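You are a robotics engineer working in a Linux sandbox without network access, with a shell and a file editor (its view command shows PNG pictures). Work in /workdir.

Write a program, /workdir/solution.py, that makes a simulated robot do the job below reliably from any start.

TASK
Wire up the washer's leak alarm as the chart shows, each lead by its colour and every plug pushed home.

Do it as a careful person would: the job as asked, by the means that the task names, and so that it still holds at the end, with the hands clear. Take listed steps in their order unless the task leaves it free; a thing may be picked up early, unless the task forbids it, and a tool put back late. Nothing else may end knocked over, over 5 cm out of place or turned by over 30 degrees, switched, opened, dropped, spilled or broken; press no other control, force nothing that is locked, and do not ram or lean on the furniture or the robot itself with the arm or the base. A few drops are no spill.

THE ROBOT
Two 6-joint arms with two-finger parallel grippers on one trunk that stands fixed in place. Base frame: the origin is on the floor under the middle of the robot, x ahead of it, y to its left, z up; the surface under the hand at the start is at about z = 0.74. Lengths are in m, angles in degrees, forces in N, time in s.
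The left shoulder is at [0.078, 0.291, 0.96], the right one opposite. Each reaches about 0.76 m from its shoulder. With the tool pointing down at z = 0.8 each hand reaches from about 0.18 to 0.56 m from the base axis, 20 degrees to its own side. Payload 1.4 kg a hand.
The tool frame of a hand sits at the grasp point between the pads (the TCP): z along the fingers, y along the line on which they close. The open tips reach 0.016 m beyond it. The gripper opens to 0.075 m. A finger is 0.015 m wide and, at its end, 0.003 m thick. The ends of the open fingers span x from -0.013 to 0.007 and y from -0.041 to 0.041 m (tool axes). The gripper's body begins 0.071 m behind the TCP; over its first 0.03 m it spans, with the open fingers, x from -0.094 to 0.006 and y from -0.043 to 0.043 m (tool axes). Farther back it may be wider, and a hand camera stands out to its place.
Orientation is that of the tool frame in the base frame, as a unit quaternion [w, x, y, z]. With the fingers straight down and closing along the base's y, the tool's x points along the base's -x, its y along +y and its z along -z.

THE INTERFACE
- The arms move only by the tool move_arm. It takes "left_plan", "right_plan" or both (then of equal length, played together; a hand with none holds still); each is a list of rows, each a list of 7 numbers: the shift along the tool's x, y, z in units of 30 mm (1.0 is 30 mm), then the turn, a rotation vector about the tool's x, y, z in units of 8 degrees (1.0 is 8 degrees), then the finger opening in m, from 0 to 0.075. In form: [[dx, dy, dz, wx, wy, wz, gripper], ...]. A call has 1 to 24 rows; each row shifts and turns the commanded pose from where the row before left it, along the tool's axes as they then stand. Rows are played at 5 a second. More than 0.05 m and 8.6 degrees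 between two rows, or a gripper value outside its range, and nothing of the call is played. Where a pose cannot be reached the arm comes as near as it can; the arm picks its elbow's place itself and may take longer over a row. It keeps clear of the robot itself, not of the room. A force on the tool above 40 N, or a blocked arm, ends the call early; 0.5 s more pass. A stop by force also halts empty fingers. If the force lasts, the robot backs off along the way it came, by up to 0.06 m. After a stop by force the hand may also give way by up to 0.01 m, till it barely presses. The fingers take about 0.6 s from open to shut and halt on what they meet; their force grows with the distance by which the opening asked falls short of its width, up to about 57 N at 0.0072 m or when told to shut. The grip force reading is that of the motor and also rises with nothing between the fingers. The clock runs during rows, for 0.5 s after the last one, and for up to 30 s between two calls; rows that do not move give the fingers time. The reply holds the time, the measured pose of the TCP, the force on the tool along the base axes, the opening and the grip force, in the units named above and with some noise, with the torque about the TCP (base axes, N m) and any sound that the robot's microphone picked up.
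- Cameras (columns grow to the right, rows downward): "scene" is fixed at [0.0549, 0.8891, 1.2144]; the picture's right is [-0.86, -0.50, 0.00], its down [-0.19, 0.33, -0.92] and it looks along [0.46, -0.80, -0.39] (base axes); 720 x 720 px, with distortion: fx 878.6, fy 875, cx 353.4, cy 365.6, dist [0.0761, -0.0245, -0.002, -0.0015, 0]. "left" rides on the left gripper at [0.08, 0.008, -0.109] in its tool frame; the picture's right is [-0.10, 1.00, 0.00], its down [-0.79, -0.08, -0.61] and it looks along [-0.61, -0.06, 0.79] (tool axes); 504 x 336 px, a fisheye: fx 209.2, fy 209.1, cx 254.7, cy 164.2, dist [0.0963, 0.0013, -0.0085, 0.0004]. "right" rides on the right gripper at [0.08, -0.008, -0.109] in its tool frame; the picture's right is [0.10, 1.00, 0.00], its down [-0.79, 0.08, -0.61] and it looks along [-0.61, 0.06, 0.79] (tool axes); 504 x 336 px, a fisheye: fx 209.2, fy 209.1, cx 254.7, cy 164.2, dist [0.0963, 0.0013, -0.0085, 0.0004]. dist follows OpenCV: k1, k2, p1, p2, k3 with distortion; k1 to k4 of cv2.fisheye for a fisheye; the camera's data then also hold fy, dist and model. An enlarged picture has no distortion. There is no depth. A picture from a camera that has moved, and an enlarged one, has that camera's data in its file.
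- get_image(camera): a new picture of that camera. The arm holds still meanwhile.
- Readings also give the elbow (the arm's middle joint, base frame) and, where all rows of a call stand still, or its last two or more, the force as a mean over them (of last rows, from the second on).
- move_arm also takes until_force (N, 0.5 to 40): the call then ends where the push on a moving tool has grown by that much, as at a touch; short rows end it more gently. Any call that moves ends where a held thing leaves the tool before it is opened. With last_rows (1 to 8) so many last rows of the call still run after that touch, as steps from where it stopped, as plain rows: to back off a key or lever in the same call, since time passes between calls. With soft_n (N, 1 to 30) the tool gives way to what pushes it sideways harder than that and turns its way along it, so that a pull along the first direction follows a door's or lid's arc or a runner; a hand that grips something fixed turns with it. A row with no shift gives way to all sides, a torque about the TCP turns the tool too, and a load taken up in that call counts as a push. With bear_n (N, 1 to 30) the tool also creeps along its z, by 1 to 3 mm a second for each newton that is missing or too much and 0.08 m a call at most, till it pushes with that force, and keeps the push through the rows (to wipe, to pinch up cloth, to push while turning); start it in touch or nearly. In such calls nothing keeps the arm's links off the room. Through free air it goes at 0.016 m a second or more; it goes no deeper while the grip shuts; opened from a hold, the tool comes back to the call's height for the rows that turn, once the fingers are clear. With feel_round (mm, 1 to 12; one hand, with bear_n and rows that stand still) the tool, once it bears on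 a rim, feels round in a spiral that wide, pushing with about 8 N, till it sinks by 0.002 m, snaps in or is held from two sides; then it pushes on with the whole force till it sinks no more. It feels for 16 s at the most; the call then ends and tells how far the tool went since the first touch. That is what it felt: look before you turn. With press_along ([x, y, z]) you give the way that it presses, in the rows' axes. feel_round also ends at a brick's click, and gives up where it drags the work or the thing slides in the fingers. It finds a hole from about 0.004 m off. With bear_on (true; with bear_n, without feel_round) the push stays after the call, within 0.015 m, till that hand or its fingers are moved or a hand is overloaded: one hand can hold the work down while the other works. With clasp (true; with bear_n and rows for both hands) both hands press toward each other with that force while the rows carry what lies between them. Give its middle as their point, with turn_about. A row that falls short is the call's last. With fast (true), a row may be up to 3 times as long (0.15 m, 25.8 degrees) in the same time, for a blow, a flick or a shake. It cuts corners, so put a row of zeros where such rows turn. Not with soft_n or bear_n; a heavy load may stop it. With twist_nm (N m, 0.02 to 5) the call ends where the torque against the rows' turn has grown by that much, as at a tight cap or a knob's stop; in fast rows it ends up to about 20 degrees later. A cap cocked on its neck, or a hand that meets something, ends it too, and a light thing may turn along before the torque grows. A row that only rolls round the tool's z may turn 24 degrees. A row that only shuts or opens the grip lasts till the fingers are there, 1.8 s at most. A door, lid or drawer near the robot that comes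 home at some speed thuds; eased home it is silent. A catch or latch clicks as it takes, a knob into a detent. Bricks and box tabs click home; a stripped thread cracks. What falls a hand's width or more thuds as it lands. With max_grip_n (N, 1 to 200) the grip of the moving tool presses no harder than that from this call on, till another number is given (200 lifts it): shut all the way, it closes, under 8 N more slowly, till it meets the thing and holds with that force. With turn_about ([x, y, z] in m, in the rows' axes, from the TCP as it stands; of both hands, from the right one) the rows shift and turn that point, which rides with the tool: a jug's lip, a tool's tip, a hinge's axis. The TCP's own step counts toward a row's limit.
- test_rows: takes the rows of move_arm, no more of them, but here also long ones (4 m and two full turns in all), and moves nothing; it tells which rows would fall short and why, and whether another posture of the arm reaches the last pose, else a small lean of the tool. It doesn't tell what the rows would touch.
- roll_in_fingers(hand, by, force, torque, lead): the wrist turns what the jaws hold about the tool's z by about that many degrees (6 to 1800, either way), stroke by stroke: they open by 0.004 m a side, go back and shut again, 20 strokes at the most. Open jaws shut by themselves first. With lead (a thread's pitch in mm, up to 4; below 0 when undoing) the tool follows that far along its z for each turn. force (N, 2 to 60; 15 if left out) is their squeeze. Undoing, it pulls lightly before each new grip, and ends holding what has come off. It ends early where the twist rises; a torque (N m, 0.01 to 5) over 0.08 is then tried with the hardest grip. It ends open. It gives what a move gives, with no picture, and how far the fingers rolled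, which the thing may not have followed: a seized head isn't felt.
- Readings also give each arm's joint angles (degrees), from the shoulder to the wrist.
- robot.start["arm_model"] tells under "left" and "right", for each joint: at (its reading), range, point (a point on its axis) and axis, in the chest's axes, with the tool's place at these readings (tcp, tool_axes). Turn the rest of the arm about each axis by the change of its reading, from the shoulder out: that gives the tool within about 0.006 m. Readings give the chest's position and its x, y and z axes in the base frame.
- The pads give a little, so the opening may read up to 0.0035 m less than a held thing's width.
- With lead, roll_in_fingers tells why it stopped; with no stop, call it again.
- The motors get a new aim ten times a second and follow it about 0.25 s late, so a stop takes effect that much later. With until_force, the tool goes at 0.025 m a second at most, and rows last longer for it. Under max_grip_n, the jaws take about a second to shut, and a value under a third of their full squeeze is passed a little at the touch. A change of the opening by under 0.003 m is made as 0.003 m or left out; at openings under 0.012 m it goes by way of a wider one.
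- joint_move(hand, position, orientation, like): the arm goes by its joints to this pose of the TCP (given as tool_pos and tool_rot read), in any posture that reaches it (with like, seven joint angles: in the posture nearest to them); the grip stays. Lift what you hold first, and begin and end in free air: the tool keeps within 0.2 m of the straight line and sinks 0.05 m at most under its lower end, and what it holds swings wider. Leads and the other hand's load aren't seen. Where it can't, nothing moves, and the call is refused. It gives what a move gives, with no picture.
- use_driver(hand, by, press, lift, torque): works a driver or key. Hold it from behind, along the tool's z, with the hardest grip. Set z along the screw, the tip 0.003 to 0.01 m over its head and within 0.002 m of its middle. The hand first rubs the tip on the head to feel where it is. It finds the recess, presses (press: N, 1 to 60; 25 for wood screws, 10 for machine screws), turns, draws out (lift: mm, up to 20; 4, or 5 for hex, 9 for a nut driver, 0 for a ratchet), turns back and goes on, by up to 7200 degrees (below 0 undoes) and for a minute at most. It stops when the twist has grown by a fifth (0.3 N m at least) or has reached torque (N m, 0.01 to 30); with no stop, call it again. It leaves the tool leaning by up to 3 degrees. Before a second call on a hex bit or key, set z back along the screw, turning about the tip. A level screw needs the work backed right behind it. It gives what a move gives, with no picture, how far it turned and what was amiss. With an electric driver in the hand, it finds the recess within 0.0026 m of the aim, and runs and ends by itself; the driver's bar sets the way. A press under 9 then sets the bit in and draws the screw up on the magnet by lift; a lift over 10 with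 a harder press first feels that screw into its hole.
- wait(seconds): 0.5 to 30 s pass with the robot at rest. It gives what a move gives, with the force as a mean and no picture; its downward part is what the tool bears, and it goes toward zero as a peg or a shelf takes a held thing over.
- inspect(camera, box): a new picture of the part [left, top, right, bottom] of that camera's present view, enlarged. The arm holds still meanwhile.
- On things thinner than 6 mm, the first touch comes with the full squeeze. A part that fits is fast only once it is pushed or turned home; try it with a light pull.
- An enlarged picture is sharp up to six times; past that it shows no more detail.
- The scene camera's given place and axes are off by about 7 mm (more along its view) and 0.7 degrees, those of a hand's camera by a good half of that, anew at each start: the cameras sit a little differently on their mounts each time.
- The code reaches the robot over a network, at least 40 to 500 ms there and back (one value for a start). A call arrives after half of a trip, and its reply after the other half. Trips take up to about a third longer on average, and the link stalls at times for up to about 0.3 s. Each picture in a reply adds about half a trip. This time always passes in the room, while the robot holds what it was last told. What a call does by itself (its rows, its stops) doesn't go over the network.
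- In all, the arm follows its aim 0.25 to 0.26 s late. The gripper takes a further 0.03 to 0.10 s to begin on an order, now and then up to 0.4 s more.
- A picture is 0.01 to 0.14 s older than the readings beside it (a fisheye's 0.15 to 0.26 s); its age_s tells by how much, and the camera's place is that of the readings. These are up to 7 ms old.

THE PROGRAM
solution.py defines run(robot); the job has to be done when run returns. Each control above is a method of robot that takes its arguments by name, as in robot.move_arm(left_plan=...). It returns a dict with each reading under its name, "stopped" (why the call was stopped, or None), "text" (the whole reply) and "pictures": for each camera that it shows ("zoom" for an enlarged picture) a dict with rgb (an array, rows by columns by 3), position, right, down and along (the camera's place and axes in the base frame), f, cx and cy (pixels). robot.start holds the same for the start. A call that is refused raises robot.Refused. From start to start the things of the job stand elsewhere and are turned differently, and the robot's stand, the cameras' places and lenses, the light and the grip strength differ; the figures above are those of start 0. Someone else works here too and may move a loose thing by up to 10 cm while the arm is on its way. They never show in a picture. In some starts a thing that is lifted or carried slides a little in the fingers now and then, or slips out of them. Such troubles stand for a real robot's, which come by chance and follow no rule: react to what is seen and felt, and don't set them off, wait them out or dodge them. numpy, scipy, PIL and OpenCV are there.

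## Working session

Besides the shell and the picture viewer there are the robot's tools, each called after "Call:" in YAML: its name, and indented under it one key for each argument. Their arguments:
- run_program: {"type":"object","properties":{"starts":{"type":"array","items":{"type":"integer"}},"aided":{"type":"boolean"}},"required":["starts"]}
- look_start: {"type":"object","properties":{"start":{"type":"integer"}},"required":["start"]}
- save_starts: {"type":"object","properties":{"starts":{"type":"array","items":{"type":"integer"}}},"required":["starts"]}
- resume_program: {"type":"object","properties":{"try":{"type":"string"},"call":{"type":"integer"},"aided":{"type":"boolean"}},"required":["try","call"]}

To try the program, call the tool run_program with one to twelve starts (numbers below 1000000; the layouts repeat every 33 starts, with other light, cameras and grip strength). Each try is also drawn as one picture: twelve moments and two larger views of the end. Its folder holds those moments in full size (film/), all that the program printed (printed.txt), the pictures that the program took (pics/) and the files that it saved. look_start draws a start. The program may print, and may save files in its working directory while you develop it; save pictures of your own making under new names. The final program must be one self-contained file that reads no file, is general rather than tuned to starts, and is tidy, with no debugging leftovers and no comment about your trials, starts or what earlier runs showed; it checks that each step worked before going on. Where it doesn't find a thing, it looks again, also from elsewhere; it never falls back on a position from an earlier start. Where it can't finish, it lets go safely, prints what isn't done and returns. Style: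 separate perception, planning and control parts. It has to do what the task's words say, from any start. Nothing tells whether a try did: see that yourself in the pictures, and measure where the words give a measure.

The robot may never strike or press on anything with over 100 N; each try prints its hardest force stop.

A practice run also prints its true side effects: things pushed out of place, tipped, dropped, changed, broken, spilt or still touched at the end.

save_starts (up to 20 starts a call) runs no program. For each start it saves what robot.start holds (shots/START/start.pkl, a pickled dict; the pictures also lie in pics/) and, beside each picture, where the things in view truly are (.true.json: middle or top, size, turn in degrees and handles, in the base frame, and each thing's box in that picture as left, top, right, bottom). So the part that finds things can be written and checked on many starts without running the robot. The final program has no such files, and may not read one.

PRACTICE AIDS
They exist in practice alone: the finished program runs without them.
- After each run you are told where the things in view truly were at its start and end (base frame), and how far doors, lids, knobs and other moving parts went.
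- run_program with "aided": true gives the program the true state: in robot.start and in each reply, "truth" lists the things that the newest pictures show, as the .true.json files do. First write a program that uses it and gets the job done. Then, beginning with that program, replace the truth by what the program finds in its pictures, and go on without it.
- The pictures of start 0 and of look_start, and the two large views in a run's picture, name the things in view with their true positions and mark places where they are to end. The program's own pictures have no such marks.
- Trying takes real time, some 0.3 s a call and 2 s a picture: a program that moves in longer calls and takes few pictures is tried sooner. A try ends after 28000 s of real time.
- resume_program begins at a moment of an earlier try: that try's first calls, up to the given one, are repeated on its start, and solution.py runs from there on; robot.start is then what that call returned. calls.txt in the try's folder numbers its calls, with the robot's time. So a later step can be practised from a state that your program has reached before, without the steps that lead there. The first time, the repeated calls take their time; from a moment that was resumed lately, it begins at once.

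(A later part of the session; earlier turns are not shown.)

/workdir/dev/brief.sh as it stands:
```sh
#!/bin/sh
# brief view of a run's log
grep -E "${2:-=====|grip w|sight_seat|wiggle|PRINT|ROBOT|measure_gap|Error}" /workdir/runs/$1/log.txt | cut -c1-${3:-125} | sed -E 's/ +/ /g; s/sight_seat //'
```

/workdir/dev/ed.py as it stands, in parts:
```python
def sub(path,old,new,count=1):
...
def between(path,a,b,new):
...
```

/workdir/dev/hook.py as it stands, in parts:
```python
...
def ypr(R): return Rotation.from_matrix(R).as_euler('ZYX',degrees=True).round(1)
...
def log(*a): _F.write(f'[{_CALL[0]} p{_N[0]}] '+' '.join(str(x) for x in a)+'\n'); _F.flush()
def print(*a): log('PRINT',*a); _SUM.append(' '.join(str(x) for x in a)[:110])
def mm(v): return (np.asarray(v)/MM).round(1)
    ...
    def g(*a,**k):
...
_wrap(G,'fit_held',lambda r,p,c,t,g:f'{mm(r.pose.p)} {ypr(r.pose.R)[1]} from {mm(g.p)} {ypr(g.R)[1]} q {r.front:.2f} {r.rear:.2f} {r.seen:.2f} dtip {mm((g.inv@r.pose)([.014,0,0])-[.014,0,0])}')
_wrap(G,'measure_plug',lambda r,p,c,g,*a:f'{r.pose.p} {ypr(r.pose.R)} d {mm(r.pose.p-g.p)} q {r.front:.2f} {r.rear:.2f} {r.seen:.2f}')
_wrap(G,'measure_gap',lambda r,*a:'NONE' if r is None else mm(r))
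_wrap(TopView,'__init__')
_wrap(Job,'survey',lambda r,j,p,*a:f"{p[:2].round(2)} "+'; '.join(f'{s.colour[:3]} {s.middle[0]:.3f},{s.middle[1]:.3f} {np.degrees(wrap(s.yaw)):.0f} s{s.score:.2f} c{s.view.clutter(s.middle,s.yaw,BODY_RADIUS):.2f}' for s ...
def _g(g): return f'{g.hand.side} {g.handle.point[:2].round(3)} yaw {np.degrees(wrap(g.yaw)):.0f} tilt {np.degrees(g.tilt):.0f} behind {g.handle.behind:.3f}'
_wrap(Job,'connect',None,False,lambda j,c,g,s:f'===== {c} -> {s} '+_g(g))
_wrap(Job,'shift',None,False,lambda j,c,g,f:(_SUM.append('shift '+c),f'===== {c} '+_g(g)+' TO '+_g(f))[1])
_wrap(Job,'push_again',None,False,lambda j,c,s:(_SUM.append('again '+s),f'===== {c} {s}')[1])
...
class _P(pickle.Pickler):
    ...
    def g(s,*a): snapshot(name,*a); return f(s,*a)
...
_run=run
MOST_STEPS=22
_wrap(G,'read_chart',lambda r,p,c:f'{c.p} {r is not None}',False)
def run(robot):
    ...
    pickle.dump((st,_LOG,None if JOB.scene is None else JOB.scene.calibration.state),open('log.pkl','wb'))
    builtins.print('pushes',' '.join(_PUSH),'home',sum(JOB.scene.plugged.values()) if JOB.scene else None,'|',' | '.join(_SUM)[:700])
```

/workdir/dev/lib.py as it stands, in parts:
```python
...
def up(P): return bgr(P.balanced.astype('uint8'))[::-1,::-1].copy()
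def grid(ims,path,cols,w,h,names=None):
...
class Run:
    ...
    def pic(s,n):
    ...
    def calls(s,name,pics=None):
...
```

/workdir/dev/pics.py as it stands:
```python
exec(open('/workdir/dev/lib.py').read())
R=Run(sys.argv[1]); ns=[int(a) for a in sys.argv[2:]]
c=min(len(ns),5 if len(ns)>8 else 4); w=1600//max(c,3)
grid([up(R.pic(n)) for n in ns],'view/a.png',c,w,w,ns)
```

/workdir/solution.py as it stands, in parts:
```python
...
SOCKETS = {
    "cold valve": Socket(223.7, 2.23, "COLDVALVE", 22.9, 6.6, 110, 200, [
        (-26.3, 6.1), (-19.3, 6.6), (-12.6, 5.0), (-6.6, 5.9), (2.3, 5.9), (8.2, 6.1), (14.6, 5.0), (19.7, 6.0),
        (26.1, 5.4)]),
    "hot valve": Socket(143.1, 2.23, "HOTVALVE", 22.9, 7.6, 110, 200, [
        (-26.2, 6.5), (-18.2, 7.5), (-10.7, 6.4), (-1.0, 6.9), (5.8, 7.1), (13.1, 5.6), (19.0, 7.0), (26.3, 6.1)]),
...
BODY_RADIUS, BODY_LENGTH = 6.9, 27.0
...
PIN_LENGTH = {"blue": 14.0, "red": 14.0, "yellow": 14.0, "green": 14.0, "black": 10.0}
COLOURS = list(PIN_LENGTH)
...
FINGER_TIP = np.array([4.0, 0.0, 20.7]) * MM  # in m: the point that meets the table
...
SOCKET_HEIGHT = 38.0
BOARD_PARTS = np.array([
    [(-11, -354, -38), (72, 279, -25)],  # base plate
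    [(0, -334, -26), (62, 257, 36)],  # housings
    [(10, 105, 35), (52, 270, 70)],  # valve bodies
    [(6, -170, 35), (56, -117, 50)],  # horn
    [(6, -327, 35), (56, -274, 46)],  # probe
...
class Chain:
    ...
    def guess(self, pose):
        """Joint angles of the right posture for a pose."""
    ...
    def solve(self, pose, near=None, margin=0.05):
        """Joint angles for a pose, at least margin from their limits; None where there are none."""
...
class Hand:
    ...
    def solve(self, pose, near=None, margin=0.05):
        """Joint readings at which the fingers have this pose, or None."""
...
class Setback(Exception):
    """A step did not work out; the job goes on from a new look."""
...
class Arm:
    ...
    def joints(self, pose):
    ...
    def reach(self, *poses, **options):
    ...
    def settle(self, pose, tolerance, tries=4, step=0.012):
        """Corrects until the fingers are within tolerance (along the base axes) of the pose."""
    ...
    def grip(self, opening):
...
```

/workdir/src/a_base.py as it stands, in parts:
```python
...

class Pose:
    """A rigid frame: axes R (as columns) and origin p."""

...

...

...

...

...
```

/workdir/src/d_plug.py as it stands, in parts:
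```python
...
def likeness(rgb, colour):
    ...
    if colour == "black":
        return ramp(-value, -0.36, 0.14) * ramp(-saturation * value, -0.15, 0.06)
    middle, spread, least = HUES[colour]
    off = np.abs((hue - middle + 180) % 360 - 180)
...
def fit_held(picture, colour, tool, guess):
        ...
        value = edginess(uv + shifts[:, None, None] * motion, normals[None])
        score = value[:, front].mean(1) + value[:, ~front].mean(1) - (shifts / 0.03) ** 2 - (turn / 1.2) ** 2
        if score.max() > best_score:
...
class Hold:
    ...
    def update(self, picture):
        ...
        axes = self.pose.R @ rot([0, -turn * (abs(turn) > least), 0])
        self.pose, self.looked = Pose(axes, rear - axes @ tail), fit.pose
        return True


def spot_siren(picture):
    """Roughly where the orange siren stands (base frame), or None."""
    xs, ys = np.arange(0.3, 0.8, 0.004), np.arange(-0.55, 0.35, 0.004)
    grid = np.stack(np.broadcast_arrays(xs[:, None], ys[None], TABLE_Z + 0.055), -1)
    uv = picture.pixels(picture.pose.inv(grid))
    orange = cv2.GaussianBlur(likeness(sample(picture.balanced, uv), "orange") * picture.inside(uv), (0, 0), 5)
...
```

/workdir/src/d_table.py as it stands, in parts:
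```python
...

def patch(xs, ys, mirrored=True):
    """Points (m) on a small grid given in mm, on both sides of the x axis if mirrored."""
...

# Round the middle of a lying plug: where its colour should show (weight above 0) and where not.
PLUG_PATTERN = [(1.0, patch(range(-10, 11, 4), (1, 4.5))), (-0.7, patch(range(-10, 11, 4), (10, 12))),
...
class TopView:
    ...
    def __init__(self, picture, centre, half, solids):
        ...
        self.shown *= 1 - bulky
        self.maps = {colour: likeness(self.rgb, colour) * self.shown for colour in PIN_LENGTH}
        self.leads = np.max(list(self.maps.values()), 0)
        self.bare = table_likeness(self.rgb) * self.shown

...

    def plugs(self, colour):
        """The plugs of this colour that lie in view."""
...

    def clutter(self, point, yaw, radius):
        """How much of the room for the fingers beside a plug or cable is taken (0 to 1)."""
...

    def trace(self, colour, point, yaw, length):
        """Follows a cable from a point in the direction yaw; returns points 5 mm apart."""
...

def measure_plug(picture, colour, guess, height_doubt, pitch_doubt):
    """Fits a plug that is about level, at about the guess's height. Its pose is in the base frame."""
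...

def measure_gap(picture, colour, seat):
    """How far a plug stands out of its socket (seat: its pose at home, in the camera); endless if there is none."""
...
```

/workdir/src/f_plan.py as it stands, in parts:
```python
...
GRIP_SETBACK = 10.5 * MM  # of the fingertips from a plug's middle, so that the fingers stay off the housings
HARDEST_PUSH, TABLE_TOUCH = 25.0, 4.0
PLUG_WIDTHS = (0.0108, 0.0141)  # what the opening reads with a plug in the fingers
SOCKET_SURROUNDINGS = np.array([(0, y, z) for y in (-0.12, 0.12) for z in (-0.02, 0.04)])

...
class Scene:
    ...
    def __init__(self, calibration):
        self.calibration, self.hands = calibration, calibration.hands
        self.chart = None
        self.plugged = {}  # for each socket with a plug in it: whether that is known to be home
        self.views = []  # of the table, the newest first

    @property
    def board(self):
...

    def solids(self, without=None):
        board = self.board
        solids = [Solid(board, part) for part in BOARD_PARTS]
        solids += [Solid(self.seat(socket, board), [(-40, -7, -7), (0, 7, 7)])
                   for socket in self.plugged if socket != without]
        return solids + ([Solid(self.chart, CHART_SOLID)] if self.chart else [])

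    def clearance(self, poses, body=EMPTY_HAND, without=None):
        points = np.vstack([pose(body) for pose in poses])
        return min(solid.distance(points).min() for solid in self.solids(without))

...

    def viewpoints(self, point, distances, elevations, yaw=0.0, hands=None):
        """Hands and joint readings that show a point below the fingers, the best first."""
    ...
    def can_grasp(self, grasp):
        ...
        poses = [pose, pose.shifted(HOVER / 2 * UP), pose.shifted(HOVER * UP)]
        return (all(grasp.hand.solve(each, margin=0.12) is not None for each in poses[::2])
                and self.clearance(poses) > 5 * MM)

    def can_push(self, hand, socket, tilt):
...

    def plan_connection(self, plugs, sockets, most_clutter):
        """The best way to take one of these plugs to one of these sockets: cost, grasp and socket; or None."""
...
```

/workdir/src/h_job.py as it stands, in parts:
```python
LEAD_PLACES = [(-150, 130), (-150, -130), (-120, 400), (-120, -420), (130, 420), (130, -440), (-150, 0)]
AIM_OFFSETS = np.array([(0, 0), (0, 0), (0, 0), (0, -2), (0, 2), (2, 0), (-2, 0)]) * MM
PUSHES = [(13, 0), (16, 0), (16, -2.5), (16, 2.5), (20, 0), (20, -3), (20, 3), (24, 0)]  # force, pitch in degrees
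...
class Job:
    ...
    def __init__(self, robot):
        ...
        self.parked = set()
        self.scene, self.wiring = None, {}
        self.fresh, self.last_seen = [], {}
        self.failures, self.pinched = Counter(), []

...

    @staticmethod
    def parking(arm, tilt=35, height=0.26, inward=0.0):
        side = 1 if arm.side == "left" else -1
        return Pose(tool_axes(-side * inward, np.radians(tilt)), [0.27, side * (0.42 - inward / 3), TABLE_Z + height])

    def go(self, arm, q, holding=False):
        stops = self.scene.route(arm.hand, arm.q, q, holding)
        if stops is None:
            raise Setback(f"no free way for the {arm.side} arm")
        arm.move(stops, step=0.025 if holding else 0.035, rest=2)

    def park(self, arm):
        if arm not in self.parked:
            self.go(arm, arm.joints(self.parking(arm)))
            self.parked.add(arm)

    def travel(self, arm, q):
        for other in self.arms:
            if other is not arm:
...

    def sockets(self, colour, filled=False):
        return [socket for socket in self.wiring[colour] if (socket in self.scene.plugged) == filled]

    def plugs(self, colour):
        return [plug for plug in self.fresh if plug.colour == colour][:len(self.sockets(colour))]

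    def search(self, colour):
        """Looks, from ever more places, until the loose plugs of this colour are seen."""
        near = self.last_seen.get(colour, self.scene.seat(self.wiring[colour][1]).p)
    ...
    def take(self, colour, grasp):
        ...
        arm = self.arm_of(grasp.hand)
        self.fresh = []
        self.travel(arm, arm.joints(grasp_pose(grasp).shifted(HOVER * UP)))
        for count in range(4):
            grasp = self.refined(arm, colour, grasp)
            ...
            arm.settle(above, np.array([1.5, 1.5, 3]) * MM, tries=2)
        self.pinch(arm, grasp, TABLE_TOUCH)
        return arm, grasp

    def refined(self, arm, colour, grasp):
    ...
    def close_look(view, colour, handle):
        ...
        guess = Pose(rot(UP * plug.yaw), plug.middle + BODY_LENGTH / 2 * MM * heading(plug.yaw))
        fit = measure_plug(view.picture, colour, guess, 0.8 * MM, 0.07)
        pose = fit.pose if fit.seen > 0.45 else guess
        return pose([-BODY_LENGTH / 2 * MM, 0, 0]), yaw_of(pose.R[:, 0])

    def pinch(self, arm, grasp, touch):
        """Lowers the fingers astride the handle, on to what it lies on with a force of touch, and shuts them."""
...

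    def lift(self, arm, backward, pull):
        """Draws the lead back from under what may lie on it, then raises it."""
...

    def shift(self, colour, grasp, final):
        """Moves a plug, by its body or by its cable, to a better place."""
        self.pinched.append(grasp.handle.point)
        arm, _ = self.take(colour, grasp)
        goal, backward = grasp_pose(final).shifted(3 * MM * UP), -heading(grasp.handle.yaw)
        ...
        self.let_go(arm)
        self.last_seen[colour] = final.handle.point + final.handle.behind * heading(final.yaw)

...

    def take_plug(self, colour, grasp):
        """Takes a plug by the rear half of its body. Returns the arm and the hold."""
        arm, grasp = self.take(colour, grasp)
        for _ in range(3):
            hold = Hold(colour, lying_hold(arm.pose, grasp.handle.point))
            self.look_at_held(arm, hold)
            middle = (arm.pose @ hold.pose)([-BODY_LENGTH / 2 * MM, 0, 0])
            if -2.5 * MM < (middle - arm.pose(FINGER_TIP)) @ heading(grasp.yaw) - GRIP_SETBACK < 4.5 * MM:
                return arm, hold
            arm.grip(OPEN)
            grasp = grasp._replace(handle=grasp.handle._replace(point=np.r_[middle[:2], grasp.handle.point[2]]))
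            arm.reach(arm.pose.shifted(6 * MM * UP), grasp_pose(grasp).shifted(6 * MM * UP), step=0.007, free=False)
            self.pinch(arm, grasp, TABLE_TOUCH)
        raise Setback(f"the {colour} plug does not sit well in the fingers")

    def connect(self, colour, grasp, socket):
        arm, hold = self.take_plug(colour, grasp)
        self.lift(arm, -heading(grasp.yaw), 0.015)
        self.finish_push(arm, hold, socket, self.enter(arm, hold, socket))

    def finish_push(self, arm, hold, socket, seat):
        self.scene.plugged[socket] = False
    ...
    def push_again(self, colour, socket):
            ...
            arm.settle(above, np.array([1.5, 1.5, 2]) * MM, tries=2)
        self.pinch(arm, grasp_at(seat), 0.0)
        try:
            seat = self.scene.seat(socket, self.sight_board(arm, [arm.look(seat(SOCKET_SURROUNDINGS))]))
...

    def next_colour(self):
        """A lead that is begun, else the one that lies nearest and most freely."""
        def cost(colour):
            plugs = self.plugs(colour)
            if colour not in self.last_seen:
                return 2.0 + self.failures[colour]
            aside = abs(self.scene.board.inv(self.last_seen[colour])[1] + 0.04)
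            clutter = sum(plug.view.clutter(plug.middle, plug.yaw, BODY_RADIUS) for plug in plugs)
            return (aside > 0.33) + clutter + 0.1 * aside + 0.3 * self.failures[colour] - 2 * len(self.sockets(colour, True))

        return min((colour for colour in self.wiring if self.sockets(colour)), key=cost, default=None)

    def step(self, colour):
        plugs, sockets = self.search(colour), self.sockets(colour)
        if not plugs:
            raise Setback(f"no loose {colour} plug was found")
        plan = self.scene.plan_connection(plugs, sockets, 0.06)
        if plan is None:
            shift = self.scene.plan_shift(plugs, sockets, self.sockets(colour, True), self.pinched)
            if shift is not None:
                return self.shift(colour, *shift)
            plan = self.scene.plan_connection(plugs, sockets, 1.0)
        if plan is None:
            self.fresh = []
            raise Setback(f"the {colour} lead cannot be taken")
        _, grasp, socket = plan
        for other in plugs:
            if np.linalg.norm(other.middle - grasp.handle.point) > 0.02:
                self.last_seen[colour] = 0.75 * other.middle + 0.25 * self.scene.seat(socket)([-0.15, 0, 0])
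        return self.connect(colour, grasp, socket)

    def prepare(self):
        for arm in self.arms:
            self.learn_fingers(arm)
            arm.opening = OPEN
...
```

View /workdir/view/a.png

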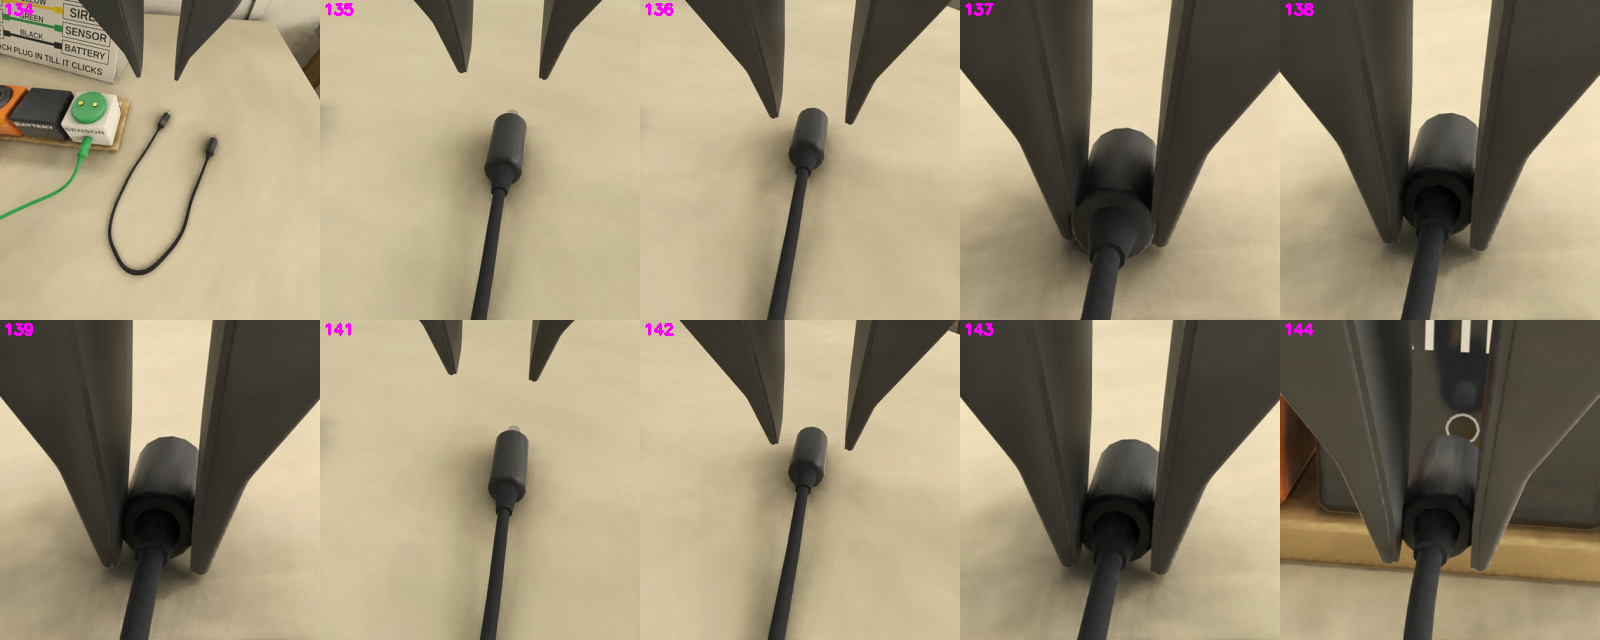

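```bash
cd /workdir; python dev/pics.py 036_start5 159 161 163 169 171 172 173 179 181 231; grep -E '^\[(53[0-9]|54[0-1]|55[89]|56[0-2]|58[0-4]) ' runs/036_start5/log.txt | grep -E 'TRUE|front|fit_held' | cut -c1-140
```

```text
[530 p176]    TRUE [0.454, 0.022, 0.778] yaw -3.0 tilt 92 [0.769, 0.787]
[530 p177]   fit_held [-22.7  -0.1  26.7] -29.1 from [-22.7  -0.1  26.7] -29.0 q 0.81 1.00 0.75 dtip [-0.  0. -0.]
[531 p178]   sight_seat front [-17.6  -3.7  -1.4] tip [-3.8 -1.6] yp [-0.7  1. ]
[536 p178]    TRUE [0.455, 0.022, 0.778] yaw -3.0 tilt 92 [0.769, 0.786]
[536 p179]   fit_held [-22.7  -0.   26.7] -29.3 from [-22.7  -0.1  26.7] -29.1 q 0.75 1.00 0.75 dtip [ 0.   0.1 -0. ]
[537 p180]   sight_seat front [-17.   -3.9  -1.6] tip [-4.  -1.7] yp [-0.7  1. ]
[539 p180]    TRUE [0.462, 0.022, 0.776] yaw -3.0 tilt 92 [0.767, 0.785]
[539 p181]   fit_held [-22.7   0.   26.6] -29.4 from [-22.7  -0.   26.7] -29.3 q 0.76 1.00 0.74 dtip [0.  0.1 0.1]
[540 p182]   sight_seat front [-10.   -4.   -3.3] tip [-4.2 -3.6] yp [-1.2  1.3]
[558 p186]    TRUE [0.455, 0.022, 0.777] yaw -2.0 tilt 92 [0.768, 0.786]
[558 p187]   fit_held [-22.7   0.   26.7] -29.4 from [-22.7  -0.   26.7] -29.4 q 0.82 1.00 0.75 dtip [-0.  0. -0.]
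[559 p188]   sight_seat front [-16.5  -3.5  -2.3] tip [-3.6 -2.4] yp [-0.7  0.8]
[561 p188]    TRUE [0.461, 0.022, 0.778] yaw -2.0 tilt 94 [0.768, 0.788]
[561 p189]   fit_held [-23.   -0.   26.3] -28.2 from [-22.7   0.   26.7] -29.4 q 0.88 1.00 0.76 dtip [ 0.1 -0.1  0.8]
[562 p190]   sight_seat front [-10.2  -4.4  -1.8] tip [-4.6 -2. ] yp [-1.1  1.2]
[580 p194]    TRUE [0.455, 0.023, 0.778] yaw -2.0 tilt 94 [0.768, 0.787]
[580 p195]   fit_held [-23.    0.1  26.3] -28.1 from [-23.    0.1  26.2] -27.9 q 0.81 1.00 0.73 dtip [ 0.  -0.  -0.1]
[581 p196]   sight_seat front [-16.1  -3.6  -1.7] tip [-3.7 -1.8] yp [-0.6  0.8]
[583 p196]    TRUE [0.461, 0.022, 0.777] yaw -2.0 tilt 95 [0.767, 0.787]
[583 p197]   fit_held [-23.4   0.   25.9] -26.6 from [-23.    0.1  26.3] -28.1 q 0.94 1.00 0.71 dtip [ 0.1 -0.   0.9]
[584 p198]   sight_seat front [-10.3  -3.8  -3.2] tip [-3.9 -3.4] yp [-0.9  1.3]
```

View /workdir/view/a.png

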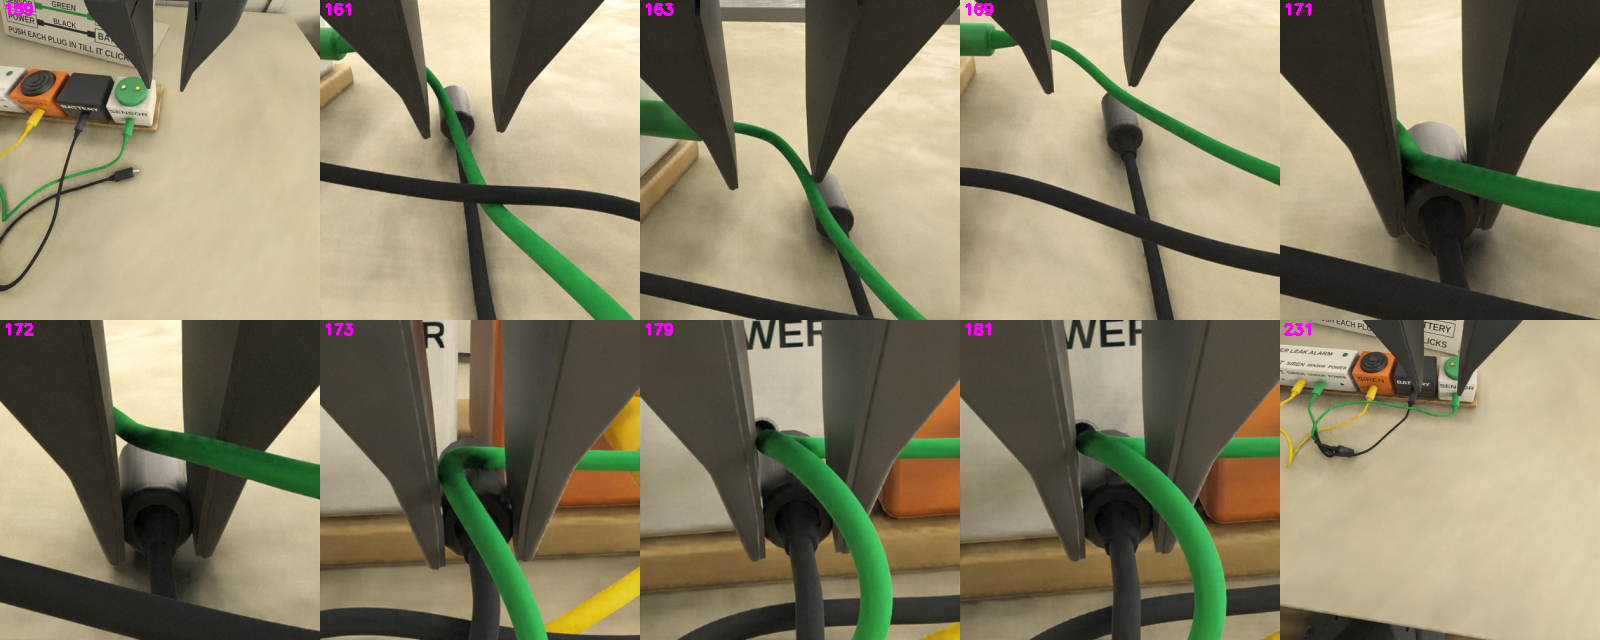

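```bash
cd /workdir; dev/brief.sh 036_start1 '=====|PRINT|ROBOT|grip w|survey' 175 | awk '/connect ===== black/{f=1} f' | sed 's/; \(gre\|yel\|red\|blu\)[^;]*//g' | head -48;  dev/brief.sh 036_start2 '=====|PRINT|ROBOT|survey' 175 | sed 's/; \(bla\|red\|blu\)[^;]*//g' | sed -n 3,20p
```

```text
[408 p148] connect ===== black -> battery right [ 0.598 -0.4 ] yaw 4 tilt 30 behind 0.000
[415 p150] grip w 12.5 z 18.9 F [-0.9, -0.7, 3.4]
[451 p167] survey [ 0.51 -0.28] bla 0.444,-0.315 -112 s1.28 c0.00
[451 p167] shift ===== black right [ 0.43 -0.208] yaw -55 tilt 15 behind 0.115 TO right [ 0.34 -0.196] yaw -52 tilt 15 behind 0.115
[457 p169] PRINT Trying again: the fingers came down on something
[461 p170] survey [ 0.41 -0.32] bla 0.445,-0.314 -108 s1.29 c0.00
[461 p170] shift ===== black right [ 0.401 -0.173] yaw -37 tilt 15 behind 0.160 TO right [ 0.291 -0.16 ] yaw -41 tilt 15 behind 0.160
[468 p172] grip w 1.8 z 20.5 F [-1.0, -0.8, 2.8]
[477 p173] survey [ 0.38 -0.27] 
[479 p174] survey [ 0.37 -0.37] 
[481 p175] survey [ 0.34 -0.08] gre 0.458,0.040 88 s0.89 c0.05
[483 p176] survey [ 0.62 -0.38] bla 0.456,-0.268 -64 s1.33 c0.00
[483 p176] PRINT Trying again: the black lead cannot be taken
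[485 p177] survey [ 0.43 -0.27] 
[487 p178] survey [ 0.37 -0.37] bla 0.455,-0.258 -64 s1.24 c0.03
[487 p178] shift ===== black right [ 0.315 -0.173] yaw 87 tilt 15 behind 0.190 TO right [ 0.321 -0.175] yaw 63 tilt 15 behind 0.190
[494 p180] grip w 2.1 z 21.2 F [0.2, -0.6, 3.4]
[503 p181] survey [ 0.38 -0.01] 
[506 p182] survey [0.34 0.05] 
[509 p183] survey [ 0.34 -0.08] 
[512 p184] survey [0.34 0.18] gre 0.458,0.019 92 s0.95 c0.05
[515 p185] survey [ 0.37 -0.37] bla 0.458,-0.280 -72 s1.33 c0.02
[515 p185] shift ===== black right [ 0.431 -0.234] yaw -40 tilt 30 behind 0.055 TO right [ 0.364 -0.238] yaw -31 tilt 30 behind 0.055
[522 p187] grip w 0.0 z 22.3 F [0.6, -0.3, 1.4]
[522 p187] PRINT Trying again: the fingers did not get a clean hold
[527 p188] survey [ 0.43 -0.28] bla 0.430,-0.304 -84 s1.32 c0.00
[527 p188] shift ===== black right [ 0.416 -0.252] yaw -55 tilt 15 behind 0.055 TO right [ 0.353 -0.247] yaw -45 tilt 15 behind 0.055
[535 p190] grip w 2.1 z 20.5 F [-1.0, -0.7, 3.4]
[544 p191] survey [ 0.36 -0.29] bla 0.352,-0.300 -120 s1.27 c0.00
[544 p191] shift ===== black right [ 0.352 -0.3 ] yaw 60 tilt 15 behind 0.000 TO right [ 0.41 -0.126] yaw 90 tilt 15 behind 0.000
[551 p193] grip w 12.7 z 20.8 F [-0.4, -0.8, 2.5]
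[560 p194] survey [ 0.38 -0.13] bla 0.387,-0.187 -104 s1.31 c0.00
[560 p194] connect ===== black -> controller power left [ 0.387 -0.187] yaw -104 tilt 30 behind 0.000
[574 p197] grip w 12.5 z 22.4 F [0.2, 0.0, 4.2]
[581 p198] grip w 12.5 z 22.4 F [-1.2, 1.7, 4.2]
[647 p226] PRINT All leads are plugged in as the chart shows.
[24 p11] connect ===== green -> controller sensor left [0.454 0.068] yaw 4 tilt 30 behind 0.000
[86 p35] survey [0.4 0.14] yel 0.416,-0.031 -8 s1.40 c0.00; gre 0.457,0.163 4 s1.39 c0.00
[86 p35] connect ===== green -> sensor right [0.457 0.163] yaw 4 tilt 36 behind 0.000
[89 p36] PRINT Trying again: a place is out of the right arm's reach
[92 p37] survey [0.43 0.16] yel 0.405,-0.030 -8 s1.41 c0.00; gre 0.451,0.162 4 s1.38 c0.00
[92 p37] connect ===== green -> sensor right [0.451 0.162] yaw 4 tilt 36 behind 0.000
[168 p60] survey [ 0.37 -0.03] yel 0.392,-0.127 -8 s1.41 c0.00; yel 0.402,-0.037 -8 s1.34 c0.11
[168 p60] connect ===== yellow -> siren right [ 0.392 -0.127] yaw -8 tilt 30 behind 0.000
[204 p72] survey [ 0.36 -0.04] yel 0.423,-0.049 -44 s1.22 c0.28
[204 p72] shift ===== yellow right [ 0.3 -0.003] yaw 53 tilt 15 behind 0.145 TO right [ 0.295 -0.003] yaw 28 tilt 15 behind 0.145
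[222 p75] survey [0.39 0.07] blu 0.461,0.214 0 s1.36 c0.00; yel 0.443,-0.032 -8 s1.34 c0.11
[222 p75] shift ===== yellow left [ 0.403 -0.027] yaw -9 tilt 15 behind 0.040 TO left [0.369 0.048] yaw -33 tilt 15 behind 0.040
[238 p78] survey [0.37 0.03] blu 0.463,0.215 0 s1.37 c0.02; yel 0.454,0.034 16 s1.13 c0.12
[241 p79] survey [ 0.37 -0.02] 
[244 p80] survey [0.37 0.11] blu 0.469,0.308 0 s1.36 c0.00; yel 0.454,0.035 20 s1.27 c0.13
[244 p80] shift ===== yellow left [0.415 0.025] yaw 11 tilt 15 behind 0.040 TO left [0.405 0.099] yaw -20 tilt 15 behind 0.040
[260 p83] survey [0.41 0.09] blu 0.461,0.308 0 s1.39 c0.06; yel 0.452,0.107 20 s1.38 c0.00
[260 p83] connect ===== yellow -> controller siren left [0.452 0.107] yaw 20 tilt 30 behind 0.000
```

```bash
cd /workdir; cat > dev/t20.py <<'E'
exec(open('/workdir/dev/lib.py').read())
def new(rgb):
    value=rgb.max(-1)/255; chroma=value-rgb.min(-1)/255
    warm=(rgb[...,0]-rgb[...,2])/(rgb.max(-1)+1)
    dark=ramp(-value,-.36,.14)*ramp(-chroma,-.15,.06)
    sheen=ramp(-value,-.66,.14)*ramp(-warm,-.11,.06)*ramp(-chroma,-.12,.06)
    return np.maximum(dark,sheen)
ims=[]
for name,ns in (('036_start5',(135,136,160,169,172,134)),('036_start1',(150,197)),('036_start0',(195,212))):
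    R=Run(name)
    for n in ns:
        P=R.pic(n); a=likeness(P.balanced,'black'); b=new(P.balanced)
        ims+= [up(P), (np.dstack([a,b,b])*255).astype('uint8')[::-1,::-1]]
grid(ims,'view/a.png',7,228,228)
E
python dev/t20.py
```

```text
(no output)
```

View /workdir/view/a.png

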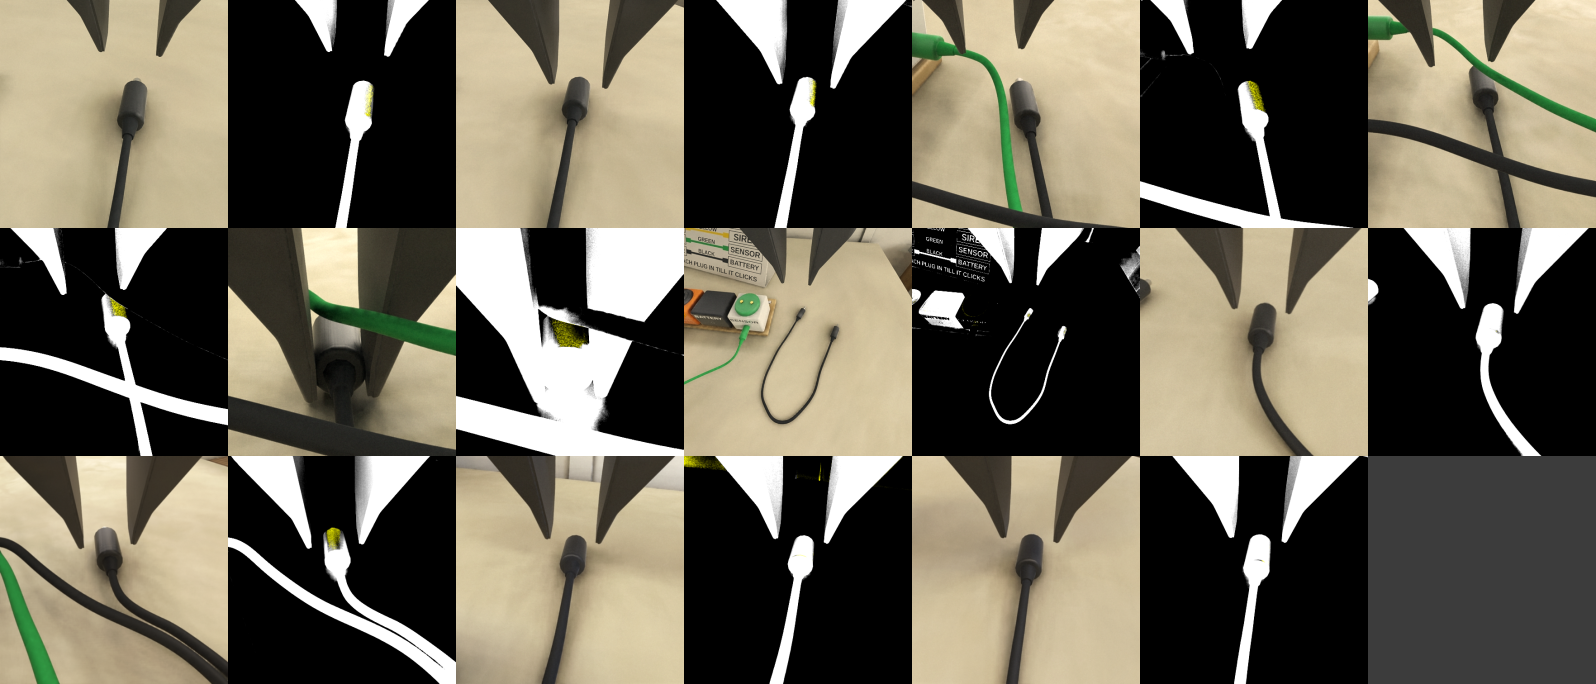

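```bash
cd /workdir; cat > /tmp/e.py <<'E'
exec(open('/workdir/dev/ed.py').read())
f='src/d_plug.py'
sub(f,'''        return ramp(-value, -0.36, 0.14) * ramp(-saturation * value, -0.15, 0.06)
''','''        sheen = ramp(-value, -0.66, 0.14) * ramp(-saturation, -0.16, 0.05)
        return np.maximum(ramp(-value, -0.36, 0.14) * ramp(-saturation * value, -0.15, 0.06), sheen)
''')
sub(f,'(turn / 1.2) ** 2','(turn / 0.6) ** 2')
sub(f,'''        self.pose, self.looked = Pose(axes, rear - axes @ tail), fit.pose
        return True
''','''        self.pose, self.looked = Pose(axes, rear - axes @ tail), fit.pose
        return True

    def entangled(self, picture):
        """Whether another lead's cable is caught between the fingers above the plug."""
        top = patch(range(-26, 1), (1, 3)) + BODY_RADIUS * MM * UP
        rgb = sample(picture.balanced, picture.pixels((picture.fingers @ self.pose)(top))[None])
        return any(likeness(rgb, other).mean() > 0.08 for other in COLOURS if other not in (self.colour, "black"))
''')
# move patch to base
s=open('src/d_table.py').read(); i=s.index('def patch('); j=s.index('# Round the middle')
p=s[i:j]; open('src/d_table.py','w').write(s[:i]+s[j:])
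sub('src/a_base.py','class Pose:',p+'class Pose:')
f='src/d_table.py'
between(f,'    def clutter(self','    def trace(self','''    def clutter(self, colour, point, yaw, radius, raised):
        """How much (0 to 1) of the fingers' room round a plug or cable is taken; raised leads may hang in the air."""
        beside = patch(range(-14, 9, 2), np.arange(radius + 3.5, 17.1, 1.5))
        over = patch(range(-14, 9, 2), (radius / 4, radius * 3 / 4))
        eye, taken = self.picture.pose.p, []
        for height in np.array([0, 10, 20, 30]) * MM:
            def share(room, colours):
                room = point + (room - [0.4 * height, 0, 0]) @ rot(UP * yaw).T
                room = room + (room - eye) * height / (eye[2] - point[2] - height)
                return sum(self.at(self.maps[each], room).mean() for each in colours if not height or each in raised)

            taken.append(max(share(beside, COLOURS), share(over, set(COLOURS) - {colour})) * (1 - 10 * height))
        return float(max(taken) + 0.1 * (1 - self.at(self.shown, point + beside @ rot(UP * yaw).T).mean()))

''')
sub(f,'''        self.leads = np.max(list(self.maps.values()), 0)
''','')
sub(f,'for colour in PIN_LENGTH}','for colour in COLOURS}')
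between(f,'def measure_plug(','def measure_gap','''def measure_plug(picture, colour, guess):
    """The pose (base frame) of a plug that lies about level; its size tells its height if all of it is seen."""
    for height_doubt, least in ((2.5 * MM, 0.8), (0.8 * MM, 0.45)):
        def prior(plug):
            plug = picture.pose @ plug
            return [(plug([-BODY_LENGTH / 2 * MM, 0, 0])[2] - guess.p[2]) / height_doubt, plug.R[2, 0] / 0.07]

        fit = fit_plug(picture, colour, picture.pose.inv @ guess, prior)
        if fit.seen > least:
            return picture.pose @ fit.pose
    return guess


''')
f='src/f_plan.py'
sub(f,'HARDEST_PUSH, TABLE_TOUCH = 25.0, 4.0','HARDEST_PUSH = 25.0')
sub(f,'''        self.chart = None
''','''        self.chart, self.wiring = None, {}
''')
sub(f,'''        self.views = []  # of the table, the newest first
''','''        self.views = []  # of the table, the newest first
        self.snags = []  # points at which taking a lead went wrong or did not help
''')
sub(f,'''    def solids(self, without=None):
        board = self.board
        solids = [Solid(board, part) for part in BOARD_PARTS]
        solids += [Solid(self.seat(socket, board), [(-40, -7, -7), (0, 7, 7)])
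                   for socket in self.plugged if socket != without]
''','''    def sockets(self, colour, filled=False):
        return [socket for socket in self.wiring[colour] if (socket in self.plugged) == filled]

    def solids(self):
        board = self.board
        solids = [Solid(board, part) for part in BOARD_PARTS]
        solids += [Solid(self.seat(socket, board), [(-40, -7, -7), (0, 7, 7)]) for socket in self.plugged]
''')
sub(f,'''body=EMPTY_HAND, without=None):''','''body=EMPTY_HAND):''')
sub(f,'self.solids(without))','self.solids())')
sub(f,'''    def viewpoints(self''','''    def clutter(self, view, colour, handle):
        raised = [each for each in self.wiring if self.sockets(each, True)]
        return view.clutter(colour, handle.point, handle.yaw, 3.0 if handle.behind else BODY_RADIUS, raised)

    def trouble(self, plug, handle):
        """How ill-suited a place on a plug's lead is for the fingers."""
        snags = sum(np.linalg.norm(point - handle.point) < 0.025 for point in self.snags)
        return self.clutter(plug.view, plug.colour, handle) + 0.04 * snags

    def viewpoints(self''')
s=open(f).read(); i=s.index('    def plan_connection(')
open(f,'w').write(s[:i]+'''    def plan_connection(self, plugs, most_trouble):
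        """The best way to take one of these plugs to a socket: a grasp and the socket; or None."""
        options = []
        for plug in plugs:
            handle = body_of(plug)
            trouble = self.trouble(plug, handle)
            for socket in self.sockets(plug.colour) if trouble <= most_trouble else ():
                place = self.seat(socket).p
                options += [(3 * trouble + np.linalg.norm(place - plug.middle) + 2 * (tilt - GRIP_TILTS[0])
                             + abs(place[1] - hand.chain.shoulder[1]) + 0.05 * abs(wrap(plug.yaw)),
                             Grasp(hand, handle, plug.yaw, tilt), socket)
                            for hand in self.hands for tilt in GRIP_TILTS]
        for _, grasp, socket in sorted(options, key=lambda option: option[0]):
            if self.can_grasp(grasp) and self.can_push(grasp.hand, socket, grasp.tilt):
                return grasp, socket
        return None

    def resting_places(self, colour):
        """Points on the table to which a plug of this colour can be brought."""
        places = self.board(np.array([(x, y, -SOCKET_HEIGHT + BODY_RADIUS) for x in range(-220, 121, 20)
                                      for y in range(-500, 461, 20) if x < -75 or not -430 < y < 350]) * MM)
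        places = places[places[:, 0] > 0.31]
        for socket in self.sockets(colour, True):
            places = places[np.linalg.norm(places - self.seat(socket)([-0.06, 0, 0]), axis=1) < 0.25]
        return places

    def plan_shift(self, plugs):
        """How to bring one of these plugs to a better place: a grasp, where it ends, and that place; or None."""
        options = []
        for plug in plugs:
            places = self.resting_places(plug.colour)
            places = places[np.linalg.norm(places - plug.middle, axis=1) > 0.035]
            room = 1 - self.bareness(places[:, None] + patch(range(-30, 31, 6), range(3, 28, 6))).mean(1)
            for handle in handles_of(plug):
                effort = 3 * self.trouble(plug, handle) + 4 * room + 1.5 * handle.behind
                for ends, turns, yaws in outcomes(handle, plug, places):
                    cost = (effort + 1.5 * np.linalg.norm(ends - handle.point, axis=1) + 0.05 * np.abs(turns)
                            + 0.15 * np.abs(wrap(yaws)) + self.awkwardness(places, yaws, plug.colour))
                    for hand, flip, tilt in product(self.hands, (0, np.pi), np.radians([15, 30, 36])):
                        grasp = Grasp(hand, handle, handle.yaw + flip, tilt)
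                        fit = (within_reach(hand, handle.point, grasp.yaw, tilt)
                               & within_reach(hand, ends, grasp.yaw + turns, tilt))
                        options += [(cost[k] + 0.3 * tilt + 0.03 * flip, grasp, ends[k], turns[k], places[k])
                                    for k in np.flatnonzero(fit)[np.argsort(cost[fit])[:2]]]
        for _, grasp, end, turn, place in sorted(options, key=lambda option: option[0])[:400]:
            final = grasp._replace(handle=grasp.handle._replace(point=end), yaw=grasp.yaw + turn)
            if self.can_grasp(grasp) and self.can_grasp(final):
                return grasp, final, place
        return None

    def awkwardness(self, places, yaws, colour):
        """How far plugs at these places are from being easily taken to a socket."""
        return np.min([np.linalg.norm(places - self.seat(socket).p, axis=1)
                       + 1.0 * ~within_reach(hand, places, yaws, GRIP_TILTS[0])
                       + 2.0 * ~within_reach(hand, self.seat(socket).p, 0.0, GRIP_TILTS[0])
                       for socket in self.sockets(colour) for hand in self.hands], 0)


def body_of(plug):
    return Handle(plug.middle, plug.yaw, 0.0)


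def handles_of(plug):
    """The places where this plug's lead may be pinched."""
    yield body_of(plug)
    cable = plug.view.trace(plug.colour, plug.middle - 0.02 * heading(plug.yaw), plug.yaw + np.pi, 0.19)
    for k in range(4, len(cable) - 2, 2):
        yield Handle(cable[k], yaw_of(cable[k - 2] - cable[k + 2]), 0.02 + 5 * MM * k)


def outcomes(handle, plug, places):
    """Ways to bring a plug to each of these places: where the handle goes, its turn, and the plug's heading there.

    A plug follows a handle close behind it rigidly, and trails after one that is farther off.
    """
    if handle.behind < 0.065:
        for turn in np.radians(np.arange(-60, 61, 30) if handle.behind else np.arange(-150, 151, 30)):
            turns = np.full(len(places), turn)
            yield places + rot(UP * turn) @ (handle.point - plug.middle), turns, plug.yaw + turns
    else:
        trailing = yaw_of(plug.middle - places)
        pulled = np.linalg.norm(places - plug.middle, axis=1)
        yaws = trailing + wrap(plug.yaw - trailing) * np.exp(-pulled / 0.08)
        yield places - handle.behind * heading(trailing), np.clip(wrap(trailing - handle.yaw), -1.2, 1.2), yaws
''')
sub(f,'''        return (all(grasp.hand.solve(each, margin=0.12) is not None for each in poses[::2])
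''','''        return (all(grasp.hand.solve(each, margin=0.12) is not None
                    for each in (poses[0], poses[2], pose.shifted(0.008 * (heading(grasp.yaw) - UP))))
''')
f='src/h_job.py'
s=open(f).read()
s=s.replace('self.scene, self.wiring = None, {}','self.scene = None').replace('self.wiring','self.scene.wiring').replace('self.sockets(','self.scene.sockets(')
s=s.replace('self.failures, self.pinched = Counter(), []','self.failures = Counter()').replace('if not self.scene.wiring:','if self.scene is None or not self.scene.wiring:')
open(f,'w').write(s)
between(f,'    def sockets(self','    def plugs(self','')
sub(f,'''(-2, 0)]) * MM''','''(-2, 0), (0, -4), (0, 4)]) * MM''')
sub(f,'''        self.fresh = []
        self.travel(arm, arm.joints(grasp_pose(grasp).shifted(HOVER * UP)))''','''        self.fresh = []
        self.scene.snags.append(grasp.handle.point)
        self.travel(arm, arm.joints(grasp_pose(grasp).shifted(HOVER * UP)))''')
sub(f,'''        self.pinch(arm, grasp, TABLE_TOUCH)
        return arm, grasp
''','''        self.touch_down(arm, grasp_pose(grasp))
        self.pinch(arm, grasp.handle)
        return arm, grasp
''')
sub(f,'''        fit = measure_plug(view.picture, colour, guess, 0.8 * MM, 0.07)
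        pose = fit.pose if fit.seen > 0.45 else guess
''','''        pose = measure_plug(view.picture, colour, guess)
''')
between(f,'    def pinch(self','    def lift(self','''    @staticmethod
    def touch_down(arm, pose):
        """Lowers the fingers through this pose until their tips stand on the table."""
        for depth in np.array([4, 8, 12]) * MM:
            arm.reach(pose.shifted(-depth * UP), step=0.007, rest=1, free=False)
            if arm.pose.p[2] > pose.p[2] - depth + 2.5 * MM:
                break
        if arm.pose.p[2] > pose.p[2] + 8 * MM:
            raise Setback("the fingers came down on something")

    @staticmethod
    def pinch(arm, handle):
        arm.grip(0.0)
        least, most = CABLE_WIDTHS if handle.behind else PLUG_WIDTHS
        if not least < arm.width < most:
            raise Setback("the fingers did not get a clean hold")

''')
sub('src/f_plan.py','SOCKET_SURROUNDINGS =','CABLE_WIDTHS = (0.0005, 0.0048)\nSOCKET_SURROUNDINGS =')
sub(f,'''    def shift(self, colour, grasp, final):''','''    def shift(self, colour, grasp, final, place):''')
sub(f,'''        self.pinched.append(grasp.handle.point)
''','')
sub(f,'''final.handle.point + final.handle.behind * heading(final.yaw)''','(place + grasp.handle.point + grasp.handle.behind * heading(grasp.handle.yaw)) / 2')
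between(f,'    def take_plug(self','    def connect(self','''    def take_plug(self, colour, grasp):
        """Takes a plug by the rear half of its body. Returns the arm and the hold."""
        arm, grasp = self.take(colour, grasp)
        pose, middle = grasp_pose(grasp), grasp.handle.point
        for attempt in range(4):
            if attempt:
                arm.grip(OPEN)
                arm.reach(arm.pose.shifted(6 * MM * UP), pose.shifted(6 * MM * UP), step=0.007, free=False)
                self.touch_down(arm, pose)
                self.pinch(arm, grasp.handle)
            hold = Hold(colour, lying_hold(arm.pose, middle))
            if hold.entangled(self.look_at_held(arm, hold)):
                raise Setback(f"another lead is caught above the {colour} plug")
            middle = (arm.pose @ hold.pose)([-BODY_LENGTH / 2 * MM, 0, 0])
            short = (middle - arm.pose(FINGER_TIP)) @ heading(grasp.yaw) - GRIP_SETBACK
            if -2.5 * MM < short < 4.5 * MM:
                return arm, hold
            pose = pose.shifted(np.clip(0.8 * short, -6 * MM, 6 * MM) * heading(grasp.yaw))
        raise Setback(f"the {colour} plug does not sit well in the fingers")

''')
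sub(f,'''        self.pinch(arm, grasp_at(seat), 0.0)
''','''        arm.reach(grasp_pose(grasp_at(seat)), step=0.007, rest=1, free=False)
        arm.settle(grasp_pose(grasp_at(seat)), np.array([3, 3, 1.5]) * MM, tries=2)
        self.pinch(arm, grasp_at(seat).handle)
''')
between(f,'    def next_colour(self','    def prepare(self','''    def next_colour(self):
        """A lead that is begun; else a free one that lies near, the one that will span the most coming last."""
        def cost(colour):
            begun = len(self.scene.sockets(colour, True))
            span = np.ptp([SOCKETS[socket].y for socket in self.scene.wiring[colour]]) * MM
            seen = self.last_seen.get(colour)
            far = seen is None or abs(self.scene.board.inv(seen)[1] + 0.04) > 0.33
            trouble = sum(self.scene.trouble(plug, body_of(plug)) for plug in self.plugs(colour))
            return 0.5 * far + trouble + span + 0.25 * self.failures[colour] - 2 * begun

        return min((colour for colour in self.scene.wiring if self.scene.sockets(colour)), key=cost, default=None)

    def step(self, colour):
        """Plugs in one end of this lead, or else brings it to where it can be taken."""
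        plugs = self.search(colour)
        if not plugs:
            raise Setback(f"no loose {colour} plug was found")
        plan = self.scene.plan_connection(plugs, 0.06)
        if plan is None:
            shift = self.scene.plan_shift(plugs)
            if shift is not None:
                return self.shift(colour, *shift)
            plan = self.scene.plan_connection(plugs, 1.0)
        if plan is None:
            self.fresh = []
            raise Setback(f"the {colour} lead cannot be taken")
        grasp, socket = plan
        for other in plugs:
            if np.linalg.norm(other.middle - grasp.handle.point) > 0.02:
                self.last_seen[colour] = 0.75 * other.middle + 0.25 * self.scene.seat(socket)([-0.15, 0, 0])
        self.connect(colour, grasp, socket)
        self.scene.snags.clear()

''')
f='dev/hook.py'
sub(f,"lambda r,p,c,g,*a:f'{r.pose.p} {ypr(r.pose.R)} d {mm(r.pose.p-g.p)} q {r.front:.2f} {r.rear:.2f} {r.seen:.2f}'","lambda r,p,c,g,*a:f'{r.p} {ypr(r.R)} d {mm(r.p-g.p)}'")
sub(f,"s.view.clutter(s.middle,s.yaw,BODY_RADIUS)","j.scene.trouble(s,body_of(s))")
sub(f,"if s.view is j.scene.views[0])","if s.view is j.scene.views[0] and j.scene.sockets(s.colour))")
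sub(f,"lambda j,c,g,f:(_SUM.append('shift '+c),f'===== {c} '+_g(g)+' TO '+_g(f))[1]","lambda j,c,g,f,p:(_SUM.append('shift '+c),f'===== {c} '+_g(g)+' TO '+_g(f)[5:-20]+f' plug {p[:2].round(2)}')[1]")
sub(f,"_SUM.append(' '.join(str(x) for x in a)[:110])","_SUM.append(' '.join(str(x) for x in a).replace('Trying again: the ','')[:45])")
sub(f,"' | '.join(_SUM)[:700]","' | '.join(_SUM)[:400]")
sub(f,"MOST_STEPS=22","MOST_STEPS=26")
sub(f,"builtins.print('pushes',' '.join(_PUSH),","builtins.print('pushes',' '.join(p for p in _PUSH if '!' in p),")
E
python /tmp/e.py; dev/build.sh dev/hook.py; python -c "import solution"; python -m pyflakes solution.py 2>&1 | head
cat > dev/t21.py <<'E'
exec(open('/workdir/dev/lib.py').read())
for name in sys.argv[1:]:
    R=Run(name); out=[]
    for n,a,r in R.calls('fit_held'):
        h=Hold(a[1],a[3])
        if h.entangled(a[0]): out.append(n)
    print(name,'entangled',out)
E
python dev/t21.py 036_start0 036_start1 036_start2 036_start5
```

```text
2076 solution.py
python3.13: No module named pyflakes
036_start0 entangled []
036_start1 entangled []
036_start2 entangled []
036_start5 entangled [112, 113, 171, 172, 173, 175, 177, 179, 181, 183, 185, 187, 189, 191, 193, 195, 197, 199, 201, 203, 205, 207, 209, 211, 213, 215, 217, 219, 221, 223, 225, 227, 229]
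```

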